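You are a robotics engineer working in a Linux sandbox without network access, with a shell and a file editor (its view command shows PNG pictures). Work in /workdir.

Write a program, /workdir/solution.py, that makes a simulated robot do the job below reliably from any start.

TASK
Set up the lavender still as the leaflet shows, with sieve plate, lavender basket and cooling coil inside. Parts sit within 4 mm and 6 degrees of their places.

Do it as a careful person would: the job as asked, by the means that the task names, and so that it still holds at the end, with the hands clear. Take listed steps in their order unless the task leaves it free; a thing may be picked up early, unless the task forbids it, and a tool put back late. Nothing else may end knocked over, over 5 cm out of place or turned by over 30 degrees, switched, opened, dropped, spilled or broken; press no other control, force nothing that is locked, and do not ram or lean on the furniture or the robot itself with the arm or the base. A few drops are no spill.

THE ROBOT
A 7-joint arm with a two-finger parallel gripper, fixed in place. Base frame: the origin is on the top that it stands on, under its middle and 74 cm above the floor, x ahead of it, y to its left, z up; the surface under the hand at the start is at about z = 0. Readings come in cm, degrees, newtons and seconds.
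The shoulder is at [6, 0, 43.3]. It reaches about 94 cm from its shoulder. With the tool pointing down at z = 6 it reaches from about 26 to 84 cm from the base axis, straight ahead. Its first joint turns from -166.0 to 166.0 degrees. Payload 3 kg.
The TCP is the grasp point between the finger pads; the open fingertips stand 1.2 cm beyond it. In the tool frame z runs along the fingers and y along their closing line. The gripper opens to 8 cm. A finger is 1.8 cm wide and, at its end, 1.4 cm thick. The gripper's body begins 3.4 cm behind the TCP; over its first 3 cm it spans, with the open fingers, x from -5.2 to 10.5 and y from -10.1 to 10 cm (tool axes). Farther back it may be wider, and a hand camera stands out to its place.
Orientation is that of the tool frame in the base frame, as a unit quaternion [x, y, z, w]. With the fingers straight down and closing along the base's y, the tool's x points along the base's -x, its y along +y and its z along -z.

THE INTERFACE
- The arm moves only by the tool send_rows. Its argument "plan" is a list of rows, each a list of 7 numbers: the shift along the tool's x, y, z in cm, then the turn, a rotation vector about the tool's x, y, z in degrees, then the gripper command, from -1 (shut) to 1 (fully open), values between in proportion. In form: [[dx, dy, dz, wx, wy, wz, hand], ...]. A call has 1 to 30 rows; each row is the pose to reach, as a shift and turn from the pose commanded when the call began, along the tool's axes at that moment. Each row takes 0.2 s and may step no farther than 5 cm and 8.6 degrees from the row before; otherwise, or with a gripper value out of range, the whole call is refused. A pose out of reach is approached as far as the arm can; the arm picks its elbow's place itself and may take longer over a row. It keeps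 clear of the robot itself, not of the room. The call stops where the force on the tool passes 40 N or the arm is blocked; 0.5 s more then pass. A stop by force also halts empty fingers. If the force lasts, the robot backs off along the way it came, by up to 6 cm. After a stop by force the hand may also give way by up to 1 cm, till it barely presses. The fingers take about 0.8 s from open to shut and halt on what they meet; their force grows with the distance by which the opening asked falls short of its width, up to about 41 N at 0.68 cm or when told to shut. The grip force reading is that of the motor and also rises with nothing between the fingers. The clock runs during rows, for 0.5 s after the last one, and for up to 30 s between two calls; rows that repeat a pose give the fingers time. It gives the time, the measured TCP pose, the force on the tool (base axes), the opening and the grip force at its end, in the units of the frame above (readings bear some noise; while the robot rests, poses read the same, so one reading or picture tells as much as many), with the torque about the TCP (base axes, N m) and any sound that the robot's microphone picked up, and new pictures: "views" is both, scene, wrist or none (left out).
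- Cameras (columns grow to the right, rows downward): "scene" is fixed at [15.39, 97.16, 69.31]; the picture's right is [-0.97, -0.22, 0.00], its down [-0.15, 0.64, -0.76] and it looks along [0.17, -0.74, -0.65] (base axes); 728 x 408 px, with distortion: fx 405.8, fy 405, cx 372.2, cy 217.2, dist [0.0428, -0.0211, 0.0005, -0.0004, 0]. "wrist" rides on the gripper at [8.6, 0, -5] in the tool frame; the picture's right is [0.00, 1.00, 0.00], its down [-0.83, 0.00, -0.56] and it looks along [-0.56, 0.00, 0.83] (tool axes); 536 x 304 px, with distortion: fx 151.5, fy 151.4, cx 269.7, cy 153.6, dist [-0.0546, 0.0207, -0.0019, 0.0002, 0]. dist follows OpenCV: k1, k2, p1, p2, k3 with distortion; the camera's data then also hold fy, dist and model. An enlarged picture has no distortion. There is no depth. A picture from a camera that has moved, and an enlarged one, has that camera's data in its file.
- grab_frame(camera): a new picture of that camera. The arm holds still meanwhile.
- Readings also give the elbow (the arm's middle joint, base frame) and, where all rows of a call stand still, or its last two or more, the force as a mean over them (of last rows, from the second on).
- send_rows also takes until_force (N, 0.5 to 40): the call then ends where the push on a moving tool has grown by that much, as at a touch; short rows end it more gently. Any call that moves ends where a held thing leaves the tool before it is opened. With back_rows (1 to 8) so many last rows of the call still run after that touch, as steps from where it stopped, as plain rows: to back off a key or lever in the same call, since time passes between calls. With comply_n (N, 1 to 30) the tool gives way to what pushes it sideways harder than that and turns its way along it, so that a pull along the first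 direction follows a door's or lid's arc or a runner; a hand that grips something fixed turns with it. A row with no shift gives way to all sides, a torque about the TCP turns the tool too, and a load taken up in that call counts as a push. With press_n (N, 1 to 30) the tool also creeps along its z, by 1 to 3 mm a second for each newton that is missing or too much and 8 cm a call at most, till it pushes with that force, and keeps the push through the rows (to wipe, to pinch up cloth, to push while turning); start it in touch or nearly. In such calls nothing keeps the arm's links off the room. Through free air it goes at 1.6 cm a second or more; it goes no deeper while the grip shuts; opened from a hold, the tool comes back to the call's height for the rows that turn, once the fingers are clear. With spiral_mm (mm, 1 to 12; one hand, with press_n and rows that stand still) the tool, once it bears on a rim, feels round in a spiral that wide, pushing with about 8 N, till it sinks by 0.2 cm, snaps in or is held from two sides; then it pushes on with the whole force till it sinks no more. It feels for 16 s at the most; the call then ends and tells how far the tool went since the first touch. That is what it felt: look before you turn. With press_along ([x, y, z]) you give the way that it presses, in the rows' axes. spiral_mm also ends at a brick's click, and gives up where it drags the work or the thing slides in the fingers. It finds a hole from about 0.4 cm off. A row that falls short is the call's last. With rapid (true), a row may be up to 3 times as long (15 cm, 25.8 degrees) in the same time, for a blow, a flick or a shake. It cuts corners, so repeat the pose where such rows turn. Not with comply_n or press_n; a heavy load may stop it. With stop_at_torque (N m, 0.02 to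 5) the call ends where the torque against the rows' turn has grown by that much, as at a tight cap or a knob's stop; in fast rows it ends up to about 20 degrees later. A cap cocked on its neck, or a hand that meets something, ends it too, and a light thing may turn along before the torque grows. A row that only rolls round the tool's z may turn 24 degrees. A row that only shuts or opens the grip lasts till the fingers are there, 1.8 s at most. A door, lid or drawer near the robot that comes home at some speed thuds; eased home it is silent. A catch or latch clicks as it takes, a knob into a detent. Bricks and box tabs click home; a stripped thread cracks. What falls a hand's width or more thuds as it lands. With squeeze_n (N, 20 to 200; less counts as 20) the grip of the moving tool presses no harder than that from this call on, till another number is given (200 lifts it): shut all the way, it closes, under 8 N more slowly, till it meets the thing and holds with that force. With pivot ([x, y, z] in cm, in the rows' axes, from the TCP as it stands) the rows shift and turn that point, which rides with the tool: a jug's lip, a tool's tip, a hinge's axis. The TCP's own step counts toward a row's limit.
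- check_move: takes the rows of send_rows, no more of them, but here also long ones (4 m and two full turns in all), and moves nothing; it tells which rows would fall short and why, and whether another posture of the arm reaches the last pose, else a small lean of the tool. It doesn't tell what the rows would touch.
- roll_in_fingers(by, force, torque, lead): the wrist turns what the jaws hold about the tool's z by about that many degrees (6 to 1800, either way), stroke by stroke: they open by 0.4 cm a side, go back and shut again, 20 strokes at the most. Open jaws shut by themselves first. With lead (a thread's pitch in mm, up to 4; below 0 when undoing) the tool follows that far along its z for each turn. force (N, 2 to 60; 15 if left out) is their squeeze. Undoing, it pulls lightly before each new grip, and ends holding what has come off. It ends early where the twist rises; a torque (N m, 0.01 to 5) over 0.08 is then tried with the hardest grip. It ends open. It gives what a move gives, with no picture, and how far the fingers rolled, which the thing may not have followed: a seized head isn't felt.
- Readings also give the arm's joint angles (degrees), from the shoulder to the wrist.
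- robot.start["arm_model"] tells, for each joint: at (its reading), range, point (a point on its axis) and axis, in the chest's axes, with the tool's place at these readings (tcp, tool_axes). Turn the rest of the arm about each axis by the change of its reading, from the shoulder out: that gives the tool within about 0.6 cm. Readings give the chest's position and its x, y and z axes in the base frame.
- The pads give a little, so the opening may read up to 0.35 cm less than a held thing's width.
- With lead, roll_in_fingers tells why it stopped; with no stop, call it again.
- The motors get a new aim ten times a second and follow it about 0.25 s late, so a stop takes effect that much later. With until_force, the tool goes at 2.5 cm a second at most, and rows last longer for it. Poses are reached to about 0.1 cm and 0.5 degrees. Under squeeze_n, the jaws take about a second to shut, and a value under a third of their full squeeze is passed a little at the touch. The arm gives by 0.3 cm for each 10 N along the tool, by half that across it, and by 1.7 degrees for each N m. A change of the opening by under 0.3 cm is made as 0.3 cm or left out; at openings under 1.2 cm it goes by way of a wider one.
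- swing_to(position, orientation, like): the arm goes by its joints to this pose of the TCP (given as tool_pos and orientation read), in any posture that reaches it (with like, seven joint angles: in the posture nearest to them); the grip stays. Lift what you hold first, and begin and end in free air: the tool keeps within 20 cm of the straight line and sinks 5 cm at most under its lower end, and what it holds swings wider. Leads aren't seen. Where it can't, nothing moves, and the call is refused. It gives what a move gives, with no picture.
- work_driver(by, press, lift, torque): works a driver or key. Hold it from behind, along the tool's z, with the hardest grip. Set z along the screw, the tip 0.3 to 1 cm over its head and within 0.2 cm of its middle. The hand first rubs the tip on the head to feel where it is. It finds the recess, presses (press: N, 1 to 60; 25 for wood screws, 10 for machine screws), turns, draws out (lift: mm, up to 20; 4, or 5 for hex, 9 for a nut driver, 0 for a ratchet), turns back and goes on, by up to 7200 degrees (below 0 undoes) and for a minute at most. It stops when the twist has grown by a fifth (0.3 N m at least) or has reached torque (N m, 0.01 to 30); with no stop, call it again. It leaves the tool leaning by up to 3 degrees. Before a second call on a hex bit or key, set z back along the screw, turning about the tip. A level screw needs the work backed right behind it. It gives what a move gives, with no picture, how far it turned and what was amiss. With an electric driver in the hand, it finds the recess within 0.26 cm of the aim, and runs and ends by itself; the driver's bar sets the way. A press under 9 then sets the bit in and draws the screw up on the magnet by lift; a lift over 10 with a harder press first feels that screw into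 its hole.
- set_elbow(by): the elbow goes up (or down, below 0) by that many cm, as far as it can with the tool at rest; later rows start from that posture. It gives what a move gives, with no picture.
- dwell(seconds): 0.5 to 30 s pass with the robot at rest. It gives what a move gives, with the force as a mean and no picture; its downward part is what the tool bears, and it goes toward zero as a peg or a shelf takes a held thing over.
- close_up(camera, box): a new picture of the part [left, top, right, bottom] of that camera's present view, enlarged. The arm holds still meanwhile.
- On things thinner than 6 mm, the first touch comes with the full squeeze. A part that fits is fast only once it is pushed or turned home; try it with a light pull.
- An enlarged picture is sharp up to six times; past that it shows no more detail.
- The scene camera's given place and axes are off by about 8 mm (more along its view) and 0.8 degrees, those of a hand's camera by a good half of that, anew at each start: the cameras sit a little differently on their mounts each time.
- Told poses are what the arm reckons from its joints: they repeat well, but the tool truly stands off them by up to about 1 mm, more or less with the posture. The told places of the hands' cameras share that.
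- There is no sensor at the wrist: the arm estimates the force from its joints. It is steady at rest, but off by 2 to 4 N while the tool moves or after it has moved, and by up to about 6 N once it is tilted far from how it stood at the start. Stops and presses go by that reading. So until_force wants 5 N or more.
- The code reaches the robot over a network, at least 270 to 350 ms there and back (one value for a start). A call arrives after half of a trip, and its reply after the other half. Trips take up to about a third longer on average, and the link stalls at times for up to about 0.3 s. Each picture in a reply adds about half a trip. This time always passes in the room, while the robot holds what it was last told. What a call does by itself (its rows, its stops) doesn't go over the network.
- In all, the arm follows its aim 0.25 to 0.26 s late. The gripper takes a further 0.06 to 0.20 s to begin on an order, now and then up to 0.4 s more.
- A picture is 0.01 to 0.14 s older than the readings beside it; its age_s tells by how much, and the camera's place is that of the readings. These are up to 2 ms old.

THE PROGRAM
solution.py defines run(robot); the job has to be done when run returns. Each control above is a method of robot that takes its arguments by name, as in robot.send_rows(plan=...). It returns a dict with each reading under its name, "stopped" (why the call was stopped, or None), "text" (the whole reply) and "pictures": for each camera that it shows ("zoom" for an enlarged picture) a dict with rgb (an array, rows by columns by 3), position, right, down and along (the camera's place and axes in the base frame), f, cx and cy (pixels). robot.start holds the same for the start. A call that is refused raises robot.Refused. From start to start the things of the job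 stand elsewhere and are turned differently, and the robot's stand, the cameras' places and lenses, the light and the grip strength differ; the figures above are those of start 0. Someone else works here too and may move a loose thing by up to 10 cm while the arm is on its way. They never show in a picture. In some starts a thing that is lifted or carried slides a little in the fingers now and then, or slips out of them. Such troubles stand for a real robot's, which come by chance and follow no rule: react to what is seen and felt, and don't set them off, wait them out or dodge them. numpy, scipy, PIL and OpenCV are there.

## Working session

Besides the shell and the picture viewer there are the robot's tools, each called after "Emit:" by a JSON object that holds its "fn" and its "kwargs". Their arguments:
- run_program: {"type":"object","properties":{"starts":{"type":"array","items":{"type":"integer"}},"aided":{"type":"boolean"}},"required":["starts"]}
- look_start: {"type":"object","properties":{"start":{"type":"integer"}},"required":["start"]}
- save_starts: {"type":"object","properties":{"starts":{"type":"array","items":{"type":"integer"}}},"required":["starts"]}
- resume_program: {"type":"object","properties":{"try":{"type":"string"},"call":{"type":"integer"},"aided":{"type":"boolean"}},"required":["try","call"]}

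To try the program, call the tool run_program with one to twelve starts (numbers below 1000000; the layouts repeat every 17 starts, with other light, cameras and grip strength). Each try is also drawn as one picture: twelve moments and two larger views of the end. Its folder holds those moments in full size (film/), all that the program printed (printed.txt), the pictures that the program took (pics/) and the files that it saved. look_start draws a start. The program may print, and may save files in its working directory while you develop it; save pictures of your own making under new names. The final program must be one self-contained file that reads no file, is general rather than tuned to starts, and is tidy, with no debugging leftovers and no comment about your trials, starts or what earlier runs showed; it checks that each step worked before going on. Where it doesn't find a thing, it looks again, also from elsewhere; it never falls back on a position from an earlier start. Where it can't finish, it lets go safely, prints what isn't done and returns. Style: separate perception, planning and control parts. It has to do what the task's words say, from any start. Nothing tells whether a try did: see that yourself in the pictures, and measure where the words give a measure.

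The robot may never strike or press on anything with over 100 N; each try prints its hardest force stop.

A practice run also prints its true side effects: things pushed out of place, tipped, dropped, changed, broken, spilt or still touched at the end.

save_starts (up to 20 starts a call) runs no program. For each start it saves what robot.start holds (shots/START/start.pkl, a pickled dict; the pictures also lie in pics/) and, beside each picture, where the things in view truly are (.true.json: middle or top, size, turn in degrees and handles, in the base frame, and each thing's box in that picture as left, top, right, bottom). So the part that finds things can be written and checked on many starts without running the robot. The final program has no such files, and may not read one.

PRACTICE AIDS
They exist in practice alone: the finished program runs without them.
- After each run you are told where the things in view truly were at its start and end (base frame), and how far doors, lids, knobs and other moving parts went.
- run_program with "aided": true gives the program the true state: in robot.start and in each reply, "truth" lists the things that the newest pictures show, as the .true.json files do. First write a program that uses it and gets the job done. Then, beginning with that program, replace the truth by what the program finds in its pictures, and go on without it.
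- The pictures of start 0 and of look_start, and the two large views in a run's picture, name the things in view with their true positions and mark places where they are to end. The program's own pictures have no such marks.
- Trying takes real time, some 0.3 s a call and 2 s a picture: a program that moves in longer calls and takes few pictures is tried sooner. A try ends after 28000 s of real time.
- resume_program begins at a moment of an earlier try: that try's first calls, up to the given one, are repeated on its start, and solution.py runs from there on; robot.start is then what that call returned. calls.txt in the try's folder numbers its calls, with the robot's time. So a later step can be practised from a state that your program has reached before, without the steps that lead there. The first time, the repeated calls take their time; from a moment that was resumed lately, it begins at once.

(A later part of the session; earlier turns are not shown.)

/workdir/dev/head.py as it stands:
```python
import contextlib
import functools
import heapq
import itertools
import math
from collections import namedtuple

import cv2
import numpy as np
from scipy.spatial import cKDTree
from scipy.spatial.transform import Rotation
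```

View /workdir/v/a.png

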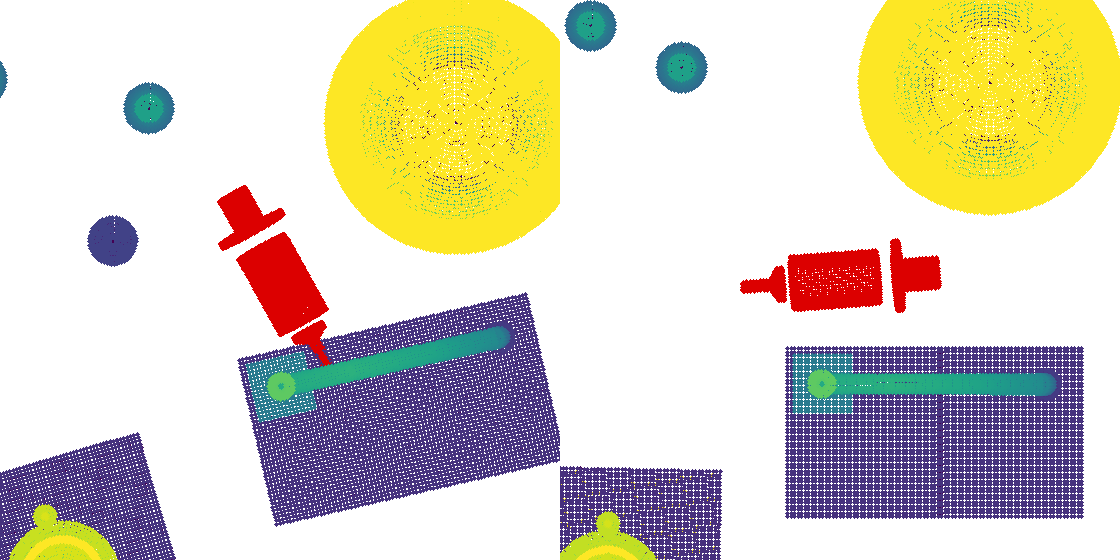

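```bash
cd /workdir && wc -l src/*.py && cat build.sh && ls dev runs | head -120
```

```text
    96 src/a_math.py
   108 src/b_kin.py
   207 src/c_shapes.py
   222 src/d_things.py
   210 src/e_fit.py
   303 src/f_find.py
   213 src/g_scene.py
   327 src/h_plan.py
   137 src/i_arm.py
   101 src/j_scout.py
   245 src/k_job.py
  2169 total
#!/bin/bash
# build.sh [extra dev file]  -> solution.py
cd /workdir; { cat dev/head.py; for f in src/*.py $1; do cat $f; echo; echo; done; } | python3 -c "
import sys,re; s=sys.stdin.read(); s=re.sub(r'\n{4,}','\n\n\n',s).rstrip('\n')+'\n'; open('solution.py','w').write(s)"
python3 -m py_compile solution.py && wc -l solution.py
dev:
c1.pkl
c1.py
cfg.py
common.py
d1.py
d2.pkl
d2.py
d3.py
e1.py
e2.py
e3.py
e4.py
e5.py
e6.py
e7.py
e8.py
e9.py
ed.py
f1.pkl
f1.py
f2.pkl
f2.py
f3.py
f4.py
head.py
kk.py
lg.py
m0.py
mo.py
mounts.pkl
mounts2.pkl
p1.py
rect.py
s1.py
s2.py
s3.py
s4.py
shapefit.py
sl.py
src_ctx5
sum.sh
t.py
top.py
vv.py
w.py
w0.pkl
w1.pkl
w10.pkl
w11.pkl
w12.pkl
w13.pkl
w14.pkl
w15.pkl
w16.pkl
w2.pkl
w3.pkl
w4.pkl
w5.pkl
w6.pkl
w7.pkl
w8.pkl
w9.pkl
worlds.py
xlib.py
xlib2.py

runs:
002_start1
003_start6
004_start10
005_start10
006_start10
007_start2
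007_start4
007_start8
009_start10
009_start2
010_start8
011_start0
011_start1
011_start2
011_start3
011_start4
011_start5
011_start6
011_start7
011_start8
012_start10
012_start11
012_start12
012_start13
012_start14
012_start15
012_start16
012_start9
013_start2
014_start0
015_start10
016_start10
017_start10
018_start4
018_start7
019_start4
019_start7
020_start4
020_start7
021_start0
021_start10
021_start4
021_start7
022_start1
022_start2
022_start5
022_start6
```

```bash
cd /workdir && cat dev/head.py src/a_math.py src/b_kin.py src/c_shapes.py
```

```text
import contextlib
import functools
import heapq
import itertools
import math
from collections import namedtuple

import cv2
import numpy as np
from scipy.spatial import cKDTree
from scipy.spatial.transform import Rotation

# ======================================================================
# Frames and small helpers (cm, degrees, newtons)
# ======================================================================

UP = np.array([0.0, 0.0, 1.0])


def unit(v):
    v = np.asarray(v, float)
    return v / np.maximum(np.linalg.norm(v, axis=-1, keepdims=True), 1e-12)


def wrap(angle, period=360.0):
    return (angle + period / 2) % period - period / 2


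def heading(v):
    return math.degrees(math.atan2(v[1], v[0]))


def level(angle):
    """The horizontal unit vector with this heading."""
    a = math.radians(angle)
    return np.array([math.cos(a), math.sin(a), 0.0])


def frame(position=(0, 0, 0), rotation=None):
    T = np.eye(4)
    T[:3, 3] = position
    if rotation is not None:
        T[:3, :3] = rotation
    return T


def rotation_of(vector):
    """Rotation matrix of a rotation vector in degrees."""
    return cv2.Rodrigues(np.radians(np.asarray(vector, float)))[0]


def vector_of(rotation):
    return Rotation.from_matrix(rotation).as_rotvec(degrees=True)


def turn(x=0.0, y=0.0, z=0.0):
    return frame(rotation=rotation_of((x, y, z)))


def shift(x=0.0, y=0.0, z=0.0):
    return frame((x, y, z))


def inverse(T):
    return frame(-T[:3, :3].T @ T[:3, 3], T[:3, :3].T)


def apply(T, points):
    return np.asarray(points) @ T[:3, :3].T + T[:3, 3]


def moved(T, offset):
    return frame(T[:3, 3] + offset, T[:3, :3])


def swing(a, b):
    """The smallest rotation that takes direction a to direction b."""
    a, b = unit(a), unit(b)
    axis = np.cross(a, b)
    if np.linalg.norm(axis) < 1e-9:
        axis = np.cross(a, np.eye(3)[np.argmin(np.abs(a))])
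    return rotation_of(unit(axis) * angle_between(a, b))


def angle_between(a, b):
    return math.degrees(math.atan2(np.linalg.norm(np.cross(a, b)), np.dot(a, b)))


def gap(A, B):
    """Distance and angle between two poses."""
    cosine = (np.trace(A[:3, :3].T @ B[:3, :3]) - 1) / 2
    return np.linalg.norm(A[:3, 3] - B[:3, 3]), math.degrees(math.acos(np.clip(cosine, -1, 1)))


def close(A, B, distance, angle):
    return bool(np.all(np.less(gap(A, B), (distance, angle))))


def between(A, B, share):
    vector = vector_of(A[:3, :3].T @ B[:3, :3])
    return frame(A[:3, 3] + share * (B[:3, 3] - A[:3, 3]), A[:3, :3] @ rotation_of(share * vector))


def tool_down(position, yaw=0.0, tilt=0.0):
    """A tool pose whose camera faces `yaw`; a positive tilt swings the fingers that way."""
    return frame(position) @ turn(z=yaw) @ turn(y=180.0 - tilt)


# ======================================================================
# The arm's kinematics
# ======================================================================

class Kinematics:
    """Forward and inverse kinematics of the seven joints, in the angles that the robot reads out."""

    UPPER_ARM, ELBOW_OFFSET, FOREARM, WRIST_OFFSET, WRIST_TO_TCP = 31.6, 8.25, 38.4, 8.8, 20.7

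    def __init__(self, start):
        model = start["arm_model"]
        self.shoulder = np.array(model["point"][0]) + np.array(start["chest position"])
        self.low, self.high = np.array(model["range"], float).T

    def frames(self, joints):
        """The frames after each joint and the tool's frame: [..., 8, 4, 4]."""
        joints = np.radians(np.asarray(joints, float))
        steps = (((0, 0, 0), 2, 1), ((0, 0, 0), 1, 1), ((0, 0, self.UPPER_ARM), 2, 1),
                 ((self.ELBOW_OFFSET, 0, 0), 1, 1), ((-self.ELBOW_OFFSET, 0, self.FOREARM), 2, 1),
                 ((0, 0, 0), 1, 1), ((-self.WRIST_OFFSET, 0, 0), 2, 1))
        T = frame(self.shoulder)
        result = []
        for k, (offset, axis, _) in enumerate(steps):
            link = np.broadcast_to(frame(offset), joints.shape[:-1] + (4, 4)).copy()
            i, j = (axis + 1) % 3, (axis + 2) % 3
            link[..., i, i] = link[..., j, j] = np.cos(joints[..., k])
            link[..., j, i] = np.sin(joints[..., k])
            link[..., i, j] = -link[..., j, i]
            T = T @ link
            result.append(T)
        result.append(T @ shift(z=self.WRIST_TO_TCP))
        return np.stack(result, axis=-3)

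    def tool(self, joints):
        return self.frames(joints)[..., 7, :, :]

    def solutions(self, poses, last):
        """Four solutions for each tool pose and angle of the last joint, [poses, 4 * angles, 7]; NaN where none is."""
        x, y, z, tcp = np.repeat(np.asarray(poses)[:, :3], len(last), axis=0).transpose(2, 0, 1)
        q7 = np.radians(np.tile(last, len(poses)))
        x6 = np.cos(q7)[:, None] * x - np.sin(q7)[:, None] * y
        y6 = np.cross(z, x6)
        wrist = tcp - self.WRIST_TO_TCP * z + self.WRIST_OFFSET * x6 - self.shoulder
        span = np.linalg.norm(wrist, axis=1)
        a, upper, fore = self.ELBOW_OFFSET, self.UPPER_ARM, self.FOREARM
        l1, l2 = math.hypot(a, upper), math.hypot(a, fore)
        with np.errstate(invalid="ignore"):
            q4 = np.arccos((span ** 2 - l1 ** 2 - l2 ** 2) / (2 * l1 * l2)) + math.atan2(a, upper) + math.atan2(a, fore)
            along = fore + upper * np.cos(q4) + a * np.sin(q4)
            across = -a - upper * np.sin(q4) + a * np.cos(q4)
            wz, wx = np.sum(wrist * z, axis=1), np.sum(wrist * x6, axis=1)
            spread = np.arccos(along / np.hypot(wz, wx))
        found = []
        for side in (1, -1):
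            q6 = np.arctan2(-wx, wz) + side * spread
            z5 = np.cos(q6)[:, None] * z - np.sin(q6)[:, None] * x6
            x4 = (wrist - along[:, None] * z5) / across[:, None]
            y4 = np.cross(z5, x4)
            q5 = np.arctan2(-np.sum(y6 * x4, axis=1), np.sum(y6 * y4, axis=1))
            z3 = np.cos(q4)[:, None] * z5 - np.sin(q4)[:, None] * x4
            for lean in (1, -1):
                q1 = np.arctan2(lean * z3[:, 1], lean * z3[:, 0])
                q2 = lean * np.arccos(np.clip(z3[:, 2], -1, 1))
                y2 = np.stack([-np.sin(q1), np.cos(q1), 0 * q1], axis=1)
                q3 = np.arctan2(-np.sum(y4 * np.cross(y2, z3), axis=1), np.sum(y4 * y2, axis=1))
                found.append(np.stack([q1, q2, q3, q4, q5, q6, q7], axis=1).reshape(len(poses), -1, 7))
        q = np.degrees(np.concatenate(found, axis=1))
        q[..., 5] = wrap(q[..., 5] - 73) + 73
        return q

    def postures(self, T, last=None):
        """The postures that reach the tool pose T, at these angles of the last joint or all along its range."""
        q = self.solutions([T], np.arange(self.low[6], self.high[6], 2.0) if last is None else last)[0]
        return q[self.margin(q) >= 0]

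    def least_costs(self, poses, cost):
        """For each pose, roughly the least `cost(postures)`; infinite where it is out of reach."""
        q = self.solutions(poses, np.arange(self.low[6], self.high[6], 4.0))
        with np.errstate(invalid="ignore"):
            untwist = q[..., 2] * np.clip(1.3 - np.abs(q[..., 1]) / 12, 0, 1)
            q[..., 0], q[..., 2] = wrap(q[..., 0] + untwist), q[..., 2] - untwist
            return np.where(self.margin(q) >= 0, cost(q), np.inf).min(axis=1)

    def best(self, T, cost):
        """The posture at T for which `cost(postures)` is least, or None."""
        found = self.postures(T)
        if not len(found):
            return None
        seeds = found[np.argsort(cost(found))[:3], 6]
        upright = found[np.argmin(np.abs(found[:, 1])), 6]
        found = self.postures(T, np.add.outer([*seeds, upright], np.linspace(-2, 2, 21)).ravel())
        return found[np.argmin(cost(found))]

    def nearest(self, T, joints, leeway=12):
        """The easiest posture at T that keeps within about `leeway` of these joint angles, or None."""
        return self.best(T, lambda q: self.strain(q) + np.sum(((q - joints) / leeway) ** 2, axis=-1))

    def strain(self, joints):
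        """A cost for twisted postures and for joints near their ends."""
        slack = np.minimum(joints - self.low, self.high - joints)
        tight = np.maximum(1 - slack / (25, 20, 25, 12, 25, 20, 20), 0)
        return 6 * np.sum(tight ** 2, axis=-1) + (joints[..., 2] / 45) ** 2 + (joints[..., 4] / 110) ** 2

    def margin(self, joints):
        """How far the joint nearest to one of its ends is from it."""
        return np.minimum(joints - self.low, self.high - joints).min(axis=-1)


# ======================================================================
# Shapes: they give their edges, stop rays and tell distances
# ======================================================================

TABLE, COPPER, BRASS, STEEL, WHITE, IRON, PURPLE, BLUE, WOOD, CLAY, GLASS, PRINT, HAND = range(13)


class Lathe:
    """A turned shape. The outline runs out along the bottom, up the outside and down the inside,
    as (radius, height) pairs; a material among them holds from the next pair on."""

    def __init__(self, *outline, at=None, rims=True):
        corners, materials, material = [], [], None
        for item in outline:
            if isinstance(item, tuple):
                corners.append(item)
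                materials.append(material)
            else:
                material = item
        self.at = np.eye(4) if at is None else at
        self.rims = rims
        self.start = np.array(corners, float)
        self.step = np.roll(self.start, -1, axis=0) - self.start
        self.materials = np.array(materials)
        real = self.start[:, 0] + np.abs(self.step[:, 0]) > 0
        self.start, self.step, self.materials = self.start[real], self.step[real], self.materials[real]
        self.length = np.linalg.norm(self.step, axis=1)
        self.normal = self.step[:, ::-1] * [1, -1] / self.length[:, None]
        radii, heights = np.array(corners, float).T
        self.middle = apply(self.at, [0, 0, (heights.min() + heights.max()) / 2])
        self.reach = math.hypot(radii.max(), np.ptp(heights) / 2)
        self.corners = np.concatenate([np.outer(radii, level(a)) + np.outer(heights, UP) for a in range(0, 360, 15)])

    def edges(self, eye, spacing):
        """Points on the rims and the outline as seen from `eye`, their tangents, and directions off the surface."""
        out, bearing = math.hypot(eye[0], eye[1]), math.atan2(eye[1], eye[0])
        rows = []
        for k, ((r, z), normal) in enumerate(zip(self.start, self.normal)):
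            if self.rims and r > 0:
                a = np.linspace(0, 2 * np.pi, max(8, int(2 * np.pi * r / spacing)), endpoint=False)
                sight = np.stack([out * np.cos(a - bearing) - r, np.full(len(a), eye[2] - z)], axis=1)
                before = self.normal[k - 1]
                faces, faced = sight @ normal > 0, sight @ before > 0
                marked = normal @ before < 0.88 or self.materials[k] != self.materials[k - 1]
                convex = self.step[k] @ before < 0
                a = a[(faces & faced & marked) | ((faces != faced) & convex)]
                rows.append(self._ring(a, (r, z), None, unit(normal + before)))
            if normal[0] > 0.05 and out > 1e-6:
                cosine = (r - normal[1] * (eye[2] - z) / normal[0]) / out
                count = int(self.length[k] / spacing + 0.5)
                if abs(cosine) < 1 and count:
                    line = self.start[k] + np.outer((np.arange(count) + 0.5) / count, self.step[k])
                    for side in (-1, 1):
                        a = np.full(count, bearing + side * math.acos(cosine))
                        rows.append(self._ring(a, line.T, unit(self.step[k]), normal))
        return np.concatenate(rows) if rows else np.zeros((0, 3, 3))

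    @staticmethod
    def _ring(a, place, direction, off):
        def spun(rz):
            return np.stack([rz[0] * np.cos(a), rz[0] * np.sin(a), rz[1] + 0 * a], axis=1)
        tangent = np.stack([-np.sin(a), np.cos(a), 0 * a], axis=1) if direction is None else spun(direction)
        return np.stack([spun(place), tangent, spun(off)], axis=1)

    def cast(self, origins, rays):
        """Where each ray first meets the shape, in ray lengths, and the material there."""
        (r0, z0), (dr, dz) = self.start.T, self.step.T
        a = np.sum(rays[:, :2] ** 2, axis=1)[:, None]
        b = np.sum(rays[:, :2] * origins[:, :2], axis=1)[:, None]
        c = np.sum(origins[:, :2] ** 2, axis=1)[:, None]
        height = origins[:, 2:] - z0
        l0, l1 = dr * height + dz * r0, dr * rays[:, 2:]
        best = np.full(l0.shape, np.inf)
        with np.errstate(invalid="ignore", divide="ignore"):
            root = np.abs(dz) * np.sqrt(dz ** 2 * (b * b - a * c) + a * l0 ** 2 - 2 * b * l0 * l1 + c * l1 ** 2 + 1e-12)
            square, half = dz ** 2 * a - l1 ** 2, l0 * l1 - dz ** 2 * b
            for t in ((half + root) / square, (half - root) / square):
                r, z = np.sqrt(np.abs(a * t * t + 2 * b * t + c)) - r0, height + t * rays[:, 2:]
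                share = (r * dr + z * dz) / self.length ** 2
                hit = (t > 0) & (t < best) & (share >= 0) & (share <= 1) & (np.abs(r * dz - z * dr) < 1e-3)
                best = np.where(hit, t, best)
        first = best.argmin(axis=1)
        return best[np.arange(len(best)), first], self.materials[first]

    def distance(self, points):
        """Distance from the surface, negative within the material."""
        r = np.hypot(points[:, 0], points[:, 1])[:, None] - self.start[:, 0]
        z = points[:, 2:] - self.start[:, 1]
        dr, dz = self.step.T
        share = np.clip((r * dr + z * dz) / self.length ** 2, 0, 1)
        distance = np.hypot(r - share * dr, z - share * dz).min(axis=1)
        crossings = ((z < 0) != (z < dz)) & ((r * dz - z * dr) * dz < 0)
        return np.where(crossings.sum(axis=1) % 2 == 1, -distance, distance)

    def surface(self, spacing):
        rings = []
        for start, step, length in zip(self.start, self.step, self.length):
            count = math.ceil(length / spacing)
            for r, z in start + np.outer(np.arange(count) / count, step):
                a = np.linspace(0, 2 * np.pi, math.ceil(2 * np.pi * r / spacing) + 1, endpoint=False)
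                rings.append(np.stack([r * np.cos(a), r * np.sin(a), z + 0 * a], axis=1))
        return np.concatenate(rings)


def tube(material, radius, a, b):
    length = np.linalg.norm(np.subtract(b, a))
    return Lathe(material, (0, 0), (radius, 0), (radius, length), (0, length),
                 at=frame(a, swing(UP, np.subtract(b, a))), rims=False)


class Box:
    def __init__(self, material, x, y, z, at=None):
        low, high = np.sort([x, y, z], axis=1).T
        self.materials, self.half = np.array([material]), (high - low) / 2
        self.at = (np.eye(4) if at is None else at) @ frame((low + high) / 2)
        self.middle, self.reach = self.at[:3, 3], np.linalg.norm(self.half)
        self.corners = self.half * list(itertools.product((-1, 1), repeat=3))

    def edges(self, eye, spacing):
        rows = []
        for k in range(3):
            count = max(1, int(2 * self.half[k] / spacing))
            along = np.eye(3)[k]
            for signs in ((1, 1), (1, -1), (-1, 1), (-1, -1)):
                off = np.insert(np.array(signs, float), k, 0)
                line = off * self.half + np.outer((np.arange(count) + 0.5) / count * 2 - 1, along * self.half)
                if np.any((eye - line[0]) * off > 0):
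                    rows.append(np.stack([line, along + 0 * line, unit(off) + 0 * line], axis=1))
        return np.concatenate(rows) if rows else np.zeros((0, 3, 3))

    def cast(self, origins, rays):
        with np.errstate(divide="ignore", invalid="ignore"):
            a, b = (-self.half - origins) / rays, (self.half - origins) / rays
        enter, leave = np.minimum(a, b).max(axis=1), np.maximum(a, b).min(axis=1)
        return np.where((enter < leave) & (leave > 0), np.maximum(enter, 0), np.inf), self.materials.repeat(len(rays))

    def distance(self, points):
        beyond = np.abs(points) - self.half
        return np.linalg.norm(np.maximum(beyond, 0), axis=1) + np.minimum(beyond.max(axis=1), 0)

    def surface(self, spacing):
        axes = [np.linspace(-h, h, math.ceil(2 * h / spacing) + 1) for h in self.half]
        faces = [np.meshgrid(*[axis[[0, -1]] if k == flat else axis for k, axis in enumerate(axes)]) for flat in range(3)]
        return np.concatenate([np.stack(face, axis=-1).reshape(-1, 3) for face in faces])


class Body:
    """Shapes that are fixed to each other."""

    def __init__(self, *shapes):
        self.shapes = shapes
        self._surfaces = {}
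        self.corners = np.concatenate([apply(s.at, s.corners) for s in shapes])
        self.bounds = self.corners.min(axis=0), self.corners.max(axis=0)
        self.middle = (self.bounds[0] + self.bounds[1]) / 2
        self.reach = np.linalg.norm(self.corners - self.middle, axis=1).max()

    def edges(self, eye, spacing):
        """The edge points that the body itself does not hide from `eye`, and their tangents."""
        rows = []
        for shape in self.shapes:
            found = shape.edges(apply(inverse(shape.at), eye), spacing) @ shape.at[:3, :3].T
            found[:, 0] += shape.at[:3, 3]
            rows.append(found)
        points, tangents, off = np.concatenate(rows).transpose(1, 0, 2)
        lifted = points + 0.02 * off
        seen = self.cast(lifted, eye - lifted)[0] > 1
        return points[seen], tangents[seen]

    def cast(self, origins, rays):
        origins = np.broadcast_to(origins, rays.shape)
        first, material = np.full(len(rays), np.inf), np.full(len(rays), -1)
        directions = unit(rays)
        for shape in self.shapes:
            offset = shape.middle - origins
            aside = np.sum(offset ** 2, axis=1) - np.sum(offset * directions, axis=1) ** 2
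            near = np.flatnonzero(aside < shape.reach ** 2)
            if len(near):
                t, what = shape.cast(apply(inverse(shape.at), origins[near]), rays[near] @ shape.at[:3, :3])
                closer = t < first[near]
                first[near[closer]], material[near[closer]] = t[closer], what[closer]
        return first, material

    def distance(self, points):
        return functools.reduce(np.minimum, (s.distance(apply(inverse(s.at), points)) for s in self.shapes))

    def surface(self, spacing):
        if spacing not in self._surfaces:
            self._surfaces[spacing] = np.concatenate([apply(s.at, s.surface(spacing)) for s in self.shapes])
        return self._surfaces[spacing]


class Field:
    """A body's distances, tabled on a grid that reaches `beyond` it."""

    def __init__(self, body, cell, beyond=3.0):
        self.low, self.cell = (body.bounds[0] - beyond)[:, None].astype(np.float32), cell
        x, y, z = (np.arange(low - beyond, high + beyond + cell, cell) for low, high in zip(*body.bounds))
        self.values = np.array([body.distance(np.stack(np.meshgrid([a], y, z, indexing="ij"), axis=-1).reshape(-1, 3))
                                for a in x], np.float32).ravel()
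        self.last = np.array([[len(x) - 1], [len(y) - 1], [len(z) - 1]], np.float32)
        self.strides = np.array([len(y) * len(z), len(z), 1], np.float32)

    def nearest(self, columns):
        """The least distance of the points, which are the columns of an array."""
        cells = np.minimum(np.maximum(np.rint((columns - self.low) / self.cell), 0), self.last)
        return float(self.values.take((self.strides @ cells).astype(np.int32)).min(initial=np.inf))
```

```bash
cd /workdir && cat src/d_things.py
```

```text
# ======================================================================
# What is known beforehand: the robot's own shape and the shapes of the things
# ======================================================================

FINGERTIP, PAD_HALF_WIDTH, FULL_OPENING = 1.2, 0.9, 8.0
LENS = np.array([8.6, 0.0, -5.0])
CLEAR_SIGHT = unit([-0.4, 0.0, 0.92])  # a line of sight from the lens that passes well clear of the fingers

PALM = Body(
    Box(HAND, (-1.85, 1.85), (-10.2, 10.2), (-3.4, -5.0)),
    Box(HAND, (-2.25, 2.25), (-10.4, 10.4), (-5.0, -7.0)),
    Box(HAND, (-2.8, 2.8), (-10.4, 10.4), (-7.0, -10.0)),
    Box(HAND, (-3.5, 3.5), (-10.0, 10.0), (-10.0, -15.0)),
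    Box(HAND, (-5.3, -2.0), (-2.1, 2.1), (-4.3, -8.5)),
    Box(HAND, (-1.4, 1.4), (-1.4, 1.4), (-1.4, 1.4), at=shift(9.0, 0, -6.6) @ turn(y=-34)),
    Box(HAND, (0, 6.5), (-0.7, 0.7), (-0.7, 0.7), at=shift(2.5, 0, -9.6) @ turn(y=-23)),
    tube(HAND, 4.8, (0, 0, -10.5), (0, 0, -18)),
)


@functools.lru_cache(maxsize=None)
def fingers_at(opening):
    """The fingers in the tool's frame when they are this far apart."""
    boxes = []
    for side in (0, 180):
        at = turn(z=side) @ shift(y=opening / 2)
        boxes += [Box(HAND, (-0.9, 0.9), (0, 1.45), (-0.7, FINGERTIP), at=at),
                  Box(HAND, (-1.0, 1.0), (-0.55, 0), (-2.2, 0), at=at @ shift(0, 1.45, -0.6) @ turn(x=33)),
                  Box(HAND, (-1.05, 1.05), (1.1, 2.65), (-3.4, -2.2), at=at)]
    return Body(*boxes)


PLINTH = Body(Box(IRON, (-20, 15), (-12.8, 22), (7, 10)), tube(IRON, 12.0, (0, 0, 0), (0, 0, 7)),
              tube(IRON, 3.5, (-16, 17.5, 10), (-16, 17.5, 100)), tube(HAND, 8.0, (5, 0, 10), (5, 0, 46)))


class Hold:
    """A stretch of a part, from `low` to `high` along the z of `at`, that the pads can squeeze along its y.

    Between the two `blind` tilts of the hand, the camera would see too little of the part."""

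    def __init__(self, width, low, high, at=None, cost=0.0, blind=(0, 0)):
        self.width, self.low, self.high, self.cost, self.blind = width, low, high, cost, blind
        self.at = np.eye(4) if at is None else at


class Kind:
    """A kind of thing. `period` is the turn after which it looks the same (0: round); `bulk` is the room it takes.

    A part goes `depth` deep into its `seat`, a pose in the frame of the thing that it stands `on`.
    `weight` is its centre of mass, `rests` are the tilts in which it can lie on the table, and
    `stowed` is its pose on the parts board, if that has a hole for it. A part with a `dial` is round
    but for the needle on its top, which has this heading."""

    def __init__(self, name, body, period=0, bulk=None, on=None, seat=None, depth=0.0, holds=(), weight=0.0, rests=(),
                 stowed=None, dial=None):
        self.name, self.body, self.bulk, self.dial = name, body, bulk or body, dial
        self.round, self.period = not period, period if dial is None else 360
        self.on, self.seat, self.depth, self.holds, self.rests, self.stowed = on, seat, depth, holds, rests, stowed
        self.weight = np.array([0.0, 0.0, weight]) if np.isscalar(weight) else np.array(weight, float)
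        self.foot = np.linalg.norm(body.corners[body.corners[:, 2] < 0.01, :2], axis=1).max(initial=0)

    def points(self):
        return self.bulk.surface(0.6 if self.on else 0.9 if self.bulk.reach < 25 else 2.5)

    def colours(self):
        """The materials by which it stands out from the table."""
        shapes = self.body.shapes if self.on else self.body.shapes[:1]
        materials = {material for shape in shapes for material in shape.materials}
        return list(materials - {STEEL, WHITE, IRON} or materials)

    def spins(self, pose):
        """All the poses in which it looks as it does in this one."""
        return [pose @ turn(z=a) for a in range(0, 360, self.period or 10)]

    def spun(self, pose, near):
        """Of all the poses in which it looks as it does in `pose`, the one most like `near`."""
        relative = pose[:3, :3].T @ near[:3, :3]
        angle = math.degrees(math.atan2(relative[1, 0] - relative[0, 1], relative[0, 0] + relative[1, 1]))
        return pose @ turn(z=round(angle / self.period) * self.period if self.period else angle)

    def alike(self, first, second, distance, angle):
        """Whether it looks the same in two poses, to within this distance of its middle and this angle."""
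        centred = [pose @ frame(self.body.middle) for pose in (self.spun(first, second), second)]
        return close(*centred, distance, angle)

    def attitudes(self, tilt, step):
        """Its poses on the table at this tilt and at headings `step` apart, with its middle over the origin."""
        pose = turn(x=tilt)
        middle = apply(pose, self.body.middle)
        pose = moved(pose, [-middle[0], -middle[1], -apply(pose, self.body.corners)[:, 2].min()])
        span = 360 if tilt % 180 else 1 if self.round else self.period
        return [turn(z=yaw) @ pose for yaw in np.arange(0, span, step)]


BOILER_X, COOLER_X, BOARD_TOP, POST_ANGLES = -7.0, 9.0, 2.2, (90, 210, 330)
NECK_SPAN = COOLER_X - BOILER_X
SOCKETS = (0, 0, 7.0), (0, 0, 14.0)  # the mouths for the swan neck, on the dome and on the coil


def station(x, spread, shoulder, bore):
    """Three posts with pins round a brass ring."""
    z = BOARD_TOP
    posts = [Lathe(IRON, (0, z), (0.45, z), (0.45, shoulder), (0.22, shoulder), (0.22, shoulder + 1.17),
                   (0.13, shoulder + 1.4), (0, shoulder + 1.4), at=frame(level(a) * spread + [x, 0, 0]))
             for a in POST_ANGLES]
    return [Lathe(BRASS, (bore, z), (bore + 0.28, z), (bore + 0.28, z + 0.6), (bore, z + 0.6), at=shift(x)), *posts]


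def ring_kind(name, inner, outer, spread, seat):
    lugs = [Lathe(IRON, (0.4, 0), (0.74, 0), (0.74, 1), (0.27, 1), (0.27, 0.2), at=frame(level(a) * spread))
            for a in POST_ANGLES]
    body = Body(Lathe(IRON, (inner, 0), (outer, 0), (outer, 1), (inner + 0.12, 1), (inner, 0.88)), *lugs)
    holds = [Hold(outer - inner, 0, 1, turn(z=aside) @ shift(y=-(inner + outer) / 2) @ turn(z=flip), abs(aside) / 100)
             for aside in (0, -14, 14, -28, 28) for flip in (0, 180)]
    return Kind(name, body, 120, on="stand", seat=seat, depth=1.4, holds=holds, weight=0.5)


def swan_neck_body():
    bends = [(0, 0, 7.4), (5.05, 0, 7.85), (11.05, 0, 7.05), (15.5, 0, 5.6), (NECK_SPAN, 0, 3.8), (NECK_SPAN, 0, 1.8)]
    return Body(
        Lathe(BRASS, (0, 3.8), (0.42, 3.8), (0.55, 3.95), (0.55, 5.2), (1, 5.2), (1, 5.55), COPPER, (0.9, 5.55),
              BRASS, (0.9, 8.5), (0.9, 10.1), (0.54, 10.1), (0.34, 9.9), (0.34, 8), (0, 8)),
        Lathe(BRASS, (0, 0), (0.42, 0), (0.55, 0.15), (0.55, 1.4), (1, 1.4), (1, 1.8), (0, 1.8), at=shift(NECK_SPAN)),
        *[tube(COPPER, 0.64, a, b) for a, b in zip(bends, bends[1:])])


STAND = Kind("stand", Body(Box(WOOD, (-16.94, 16.94), (-8.46, 8.46), (0, BOARD_TOP - 0.18)),
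                           *station(BOILER_X, 5.8, 8.0, 2.72), *station(COOLER_X, 4.6, 12.0, 2.42)), 360)

# The parts, in the order of the leaflet.
PARTS = (
    Kind("spirit burner",
         Body(Lathe(BRASS, (0, 0), (2.3, 0), (2.5, 0.2), (2.5, 2.2), STEEL, (0.6, 3), (0.6, 3.8), WHITE, (0.3, 3.8),
                    (0.3, 4.4), (0.2, 4.5), (0, 4.5))),
         on="stand", seat=shift(BOILER_X, 0, BOARD_TOP), depth=0.7, weight=1.4, rests=(90, 130),
         holds=[Hold(5.0, 0.4, 2.2), Hold(1.2, 3.0, 3.8)]),
    ring_kind("large ring", 4.0, 5.2, 5.8, shift(BOILER_X, 0, 8.0)),
    Kind("boiler",
         Body(Lathe(COPPER, (0, 0), (3.55, 0), (3.9, 0.45), (3.9, 0.9), (4.7, 0.9), (4.7, 1.2), (5, 2.15), (5, 3.4),
                    (4.3, 4.8), (2.9, 5.8), BRASS, (2.9, 6.2), (2.9, 7.8), (2.68, 7.8), COPPER, (2.6, 7.68), (2.6, 6.2),
                    (2, 6.2), (2, 5.8), (3, 4), (3, 0.5), (0, 0.5))),
         on="large ring", seat=shift(z=0.1), depth=0.9, weight=3.3, rests=(90, 115, 180),
         holds=[Hold(5.8, 5.8, 7.8)]),
    Kind("sieve plate",
         Body(Lathe(STEEL, (0, 0), (2.5, 0), (2.5, 0.18), (0.59, 0.18), (0.59, 2.4), (0, 2.4))),
         on="boiler", seat=shift(z=6.2), depth=1.6, weight=0.5, rests=(132,), holds=[Hold(1.2, 0.2, 2.4)]),
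    Kind("short column",
         Body(Lathe(BRASS, (2.2, 0), (2.4, 0), (2.52, 0.15), (2.52, 1.1), (2.88, 1.1), COPPER, (2.85, 1.9), (2.85, 7.5),
                    (2.65, 7.5), (2.55, 7.38), (2.55, 2.25), (1.93, 2.25), BRASS, (1.93, 2.1), (2.2, 1.9))),
         on="boiler", seat=shift(z=6.72), depth=1.1, weight=3.5, rests=(90, 180), holds=[Hold(5.7, 2.0, 7.5)]),
    Kind("lavender basket",
         Body(Lathe(PURPLE, (0, 0), (2.3, 0), STEEL, (2.3, 3.87), (2.37, 3.87), (2.37, 4), PURPLE, (2.25, 4),
                    STEEL, (0.59, 4), (0.59, 7.1), (0, 7.1))),
         on="short column", seat=shift(z=2.28), depth=5.2, weight=2.4, rests=(90,),
         holds=[Hold(1.2, 4.0, 7.1), Hold(4.6, 0.2, 4.0, cost=3)]),
    Kind("onion dome",
         Body(Lathe(BRASS, (2.25, 0), (2.36, 0), (2.48, 0.15), (2.48, 1), (2.85, 1), COPPER, (2.85, 1.3), (3.4, 1.9),
                    (3.57, 2.65), (3.4, 3.5), (2.72, 4.3), BRASS, (1.09, 5.2), (1.09, 7), (0.82, 7), COPPER,
                    (0.63, 6.78), (0.63, 4.5), (2.25, 3))),
         on="short column", seat=shift(z=6.5), depth=1.0, weight=2.9, rests=(65, 123),
         holds=[Hold(2.15, 5.2, 7.0), Hold(7.1, 1.9, 3.5, cost=4)]),
    Kind("blue flask",
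         Body(Lathe(BLUE, (0, 0), (1.95, 0), (2.2, 0.3), (2.2, 2), (1.15, 3.42), (1.15, 5.2), (0.89, 5.2),
                    (0.78, 5.07), (0.78, 3.4), (0, 3.4))),
         on="stand", seat=shift(COOLER_X, 0, BOARD_TOP), depth=0.7, weight=1.9, rests=(90, 109, 180),
         holds=[Hold(2.3, 3.45, 5.2), Hold(4.4, 0.3, 2.0, cost=3)]),
    Kind("funnel",
         Body(Lathe(WHITE, (0.32, 0), (0.62, 0), (0.75, 0.12), (0.75, 1.4), (1.2, 1.4), (2, 2.6), (2, 3.6), (1.68, 3.6),
                    (1.68, 2.6), (0.32, 1.55))),
         on="blue flask", seat=shift(z=3.8), depth=1.4, weight=2.2, rests=(62, 90, 180), stowed=shift(8, -7, 0.6),
         holds=[Hold(4.0, 2.6, 3.6), Hold(1.5, 0.1, 1.4, cost=3)]),
    ring_kind("small ring", 2.67, 4.0, 4.6, shift(COOLER_X, 0, 12.0)),
    Kind("tall cooler",
         Body(Lathe(COPPER, (0.42, 0), (2.25, 0), (2.45, 0.25), (2.45, 0.8), (2.9, 0.8), BRASS, (2.9, 2.7),
                    COPPER, (2.9, 2.8), BRASS, (2.9, 7.86), COPPER, (2.9, 7.96), (2.9, 10), (2.73, 10), (2.6, 9.76),
                    (2.6, 1.2), (1.38, 1.2), (0.42, 0.6))),
         on="small ring", seat=shift(z=0.1), depth=0.9, weight=4.3, rests=(90, 180), holds=[Hold(5.8, 1.0, 10.0)]),
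    Kind("cooling coil",
         Body(Lathe(COPPER, (0, 0), (0.25, 0), (0.35, 0.1), BRASS, (0.35, 2), (1.17, 2.55), (1.17, 2.9), (0, 2.9)),
              tube(COPPER, 1.9, (0, 0, 3.6), (0, 0, 9.7)),
              Lathe(BRASS, (0, 11), (2.5, 11), (2.5, 11.3), (1.09, 11.3), (1.09, 14), (0.82, 14), (0.63, 13.78),
                    (0.63, 12), (0, 12))),
         on="tall cooler", seat=shift(z=-1.6), depth=11.6, weight=8.0, rests=(86,), stowed=shift(1, -7),
         holds=[Hold(2.15, 11.4, 14.0, blind=(-100, -35)), Hold(3.9, 5.0, 9.7, cost=3)]),
    Kind("swan neck", swan_neck_body(), 360, on="onion dome", seat=shift(z=1.8), depth=1.4, weight=(6.9, 0, 6.2),
         rests=(90, -90), stowed=shift(z=0.6),
         holds=[Hold(1.28, -0.9, 0.9, shift(7.0, 0, 7.6) @ turn(x=roll) @ turn(z=flip), abs(roll) / 25)
                for flip in (0, 180) for roll in (0, -30, 30, -60, 60, -90, 90)]),
    Kind("thermometer",
         Body(Lathe(STEEL, (0, 0), (0.18, 0), (0.3, 0.1), (0.3, 1.5), (1.67, 1.5), (1.67, 2.7), WHITE, (1.62, 2.8),
                    (0, 2.8))),
         on="swan neck", seat=shift(z=8.6), depth=1.5, weight=2.1, rests=(45, 90, 180), stowed=shift(15, -7, 0.5),
         dial=200.0, holds=[Hold(3.33, 1.5, 2.8, turn(z=a)) for a in range(0, 360, 20)]),
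)

# What else stands on the table. The wall is behind the leaflet.
PARTS_BOARD = Kind("parts board", Body(Box(WOOD, (-2.5, 18.5), (-9.5, 2.5), (0, 2)),
                                       Box(WOOD, (-2, 2), (-2, 2), (2, 5.8))), 360)
HOLE_DEPTH = 2.0
SHEET = Box(PRINT, (-21.1, 21.1), (0, 0.2), (0, 30.3), at=shift(0, -9.6, 0.2) @ turn(x=-29.5))
LEAFLET = Kind("leaflet", Body(SHEET), 360, bulk=Body(SHEET, Box(WHITE, (-21.1, 21.1), (-5, 9.7), (0, 8))))
WALL = Kind("wall", Body(Box(TABLE, (-30, 110), (9.5, 9.6), (0, 70))), 360)
PLANT = Kind("lavender plant",
             Body(Lathe(CLAY, (0, 0), (4, 0), (5.3, 8), (5.45, 10.3), (4.9, 10.3), IRON, (4.3, 8.2), (0, 8.2))),
             bulk=Body(Lathe(CLAY, (0, 0), (4, 0), (5.6, 10), (9.3, 14), (9.3, 23), (7.5, 27), (7, 32.5), (0, 32.5))))
PHIAL = Kind("oil phial", Body(Lathe(GLASS, (0, 0), (1.7, 0), WHITE, (1.7, 1.3), GLASS, (1.7, 4.3), (1.7, 4.8),
                                     (0.9, 6.3), IRON, (0.9, 6.55), (0.9, 8), (0, 8))))


class Thing:
    """A thing of some kind; its pose is None while it is unknown."""

    def __init__(self, kind, pose=None):
        self.kind, self.name, self.pose, self.seated = kind, kind.name, pose, False

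    @property
    def middle(self):
        return apply(self.pose, self.kind.body.middle)
```

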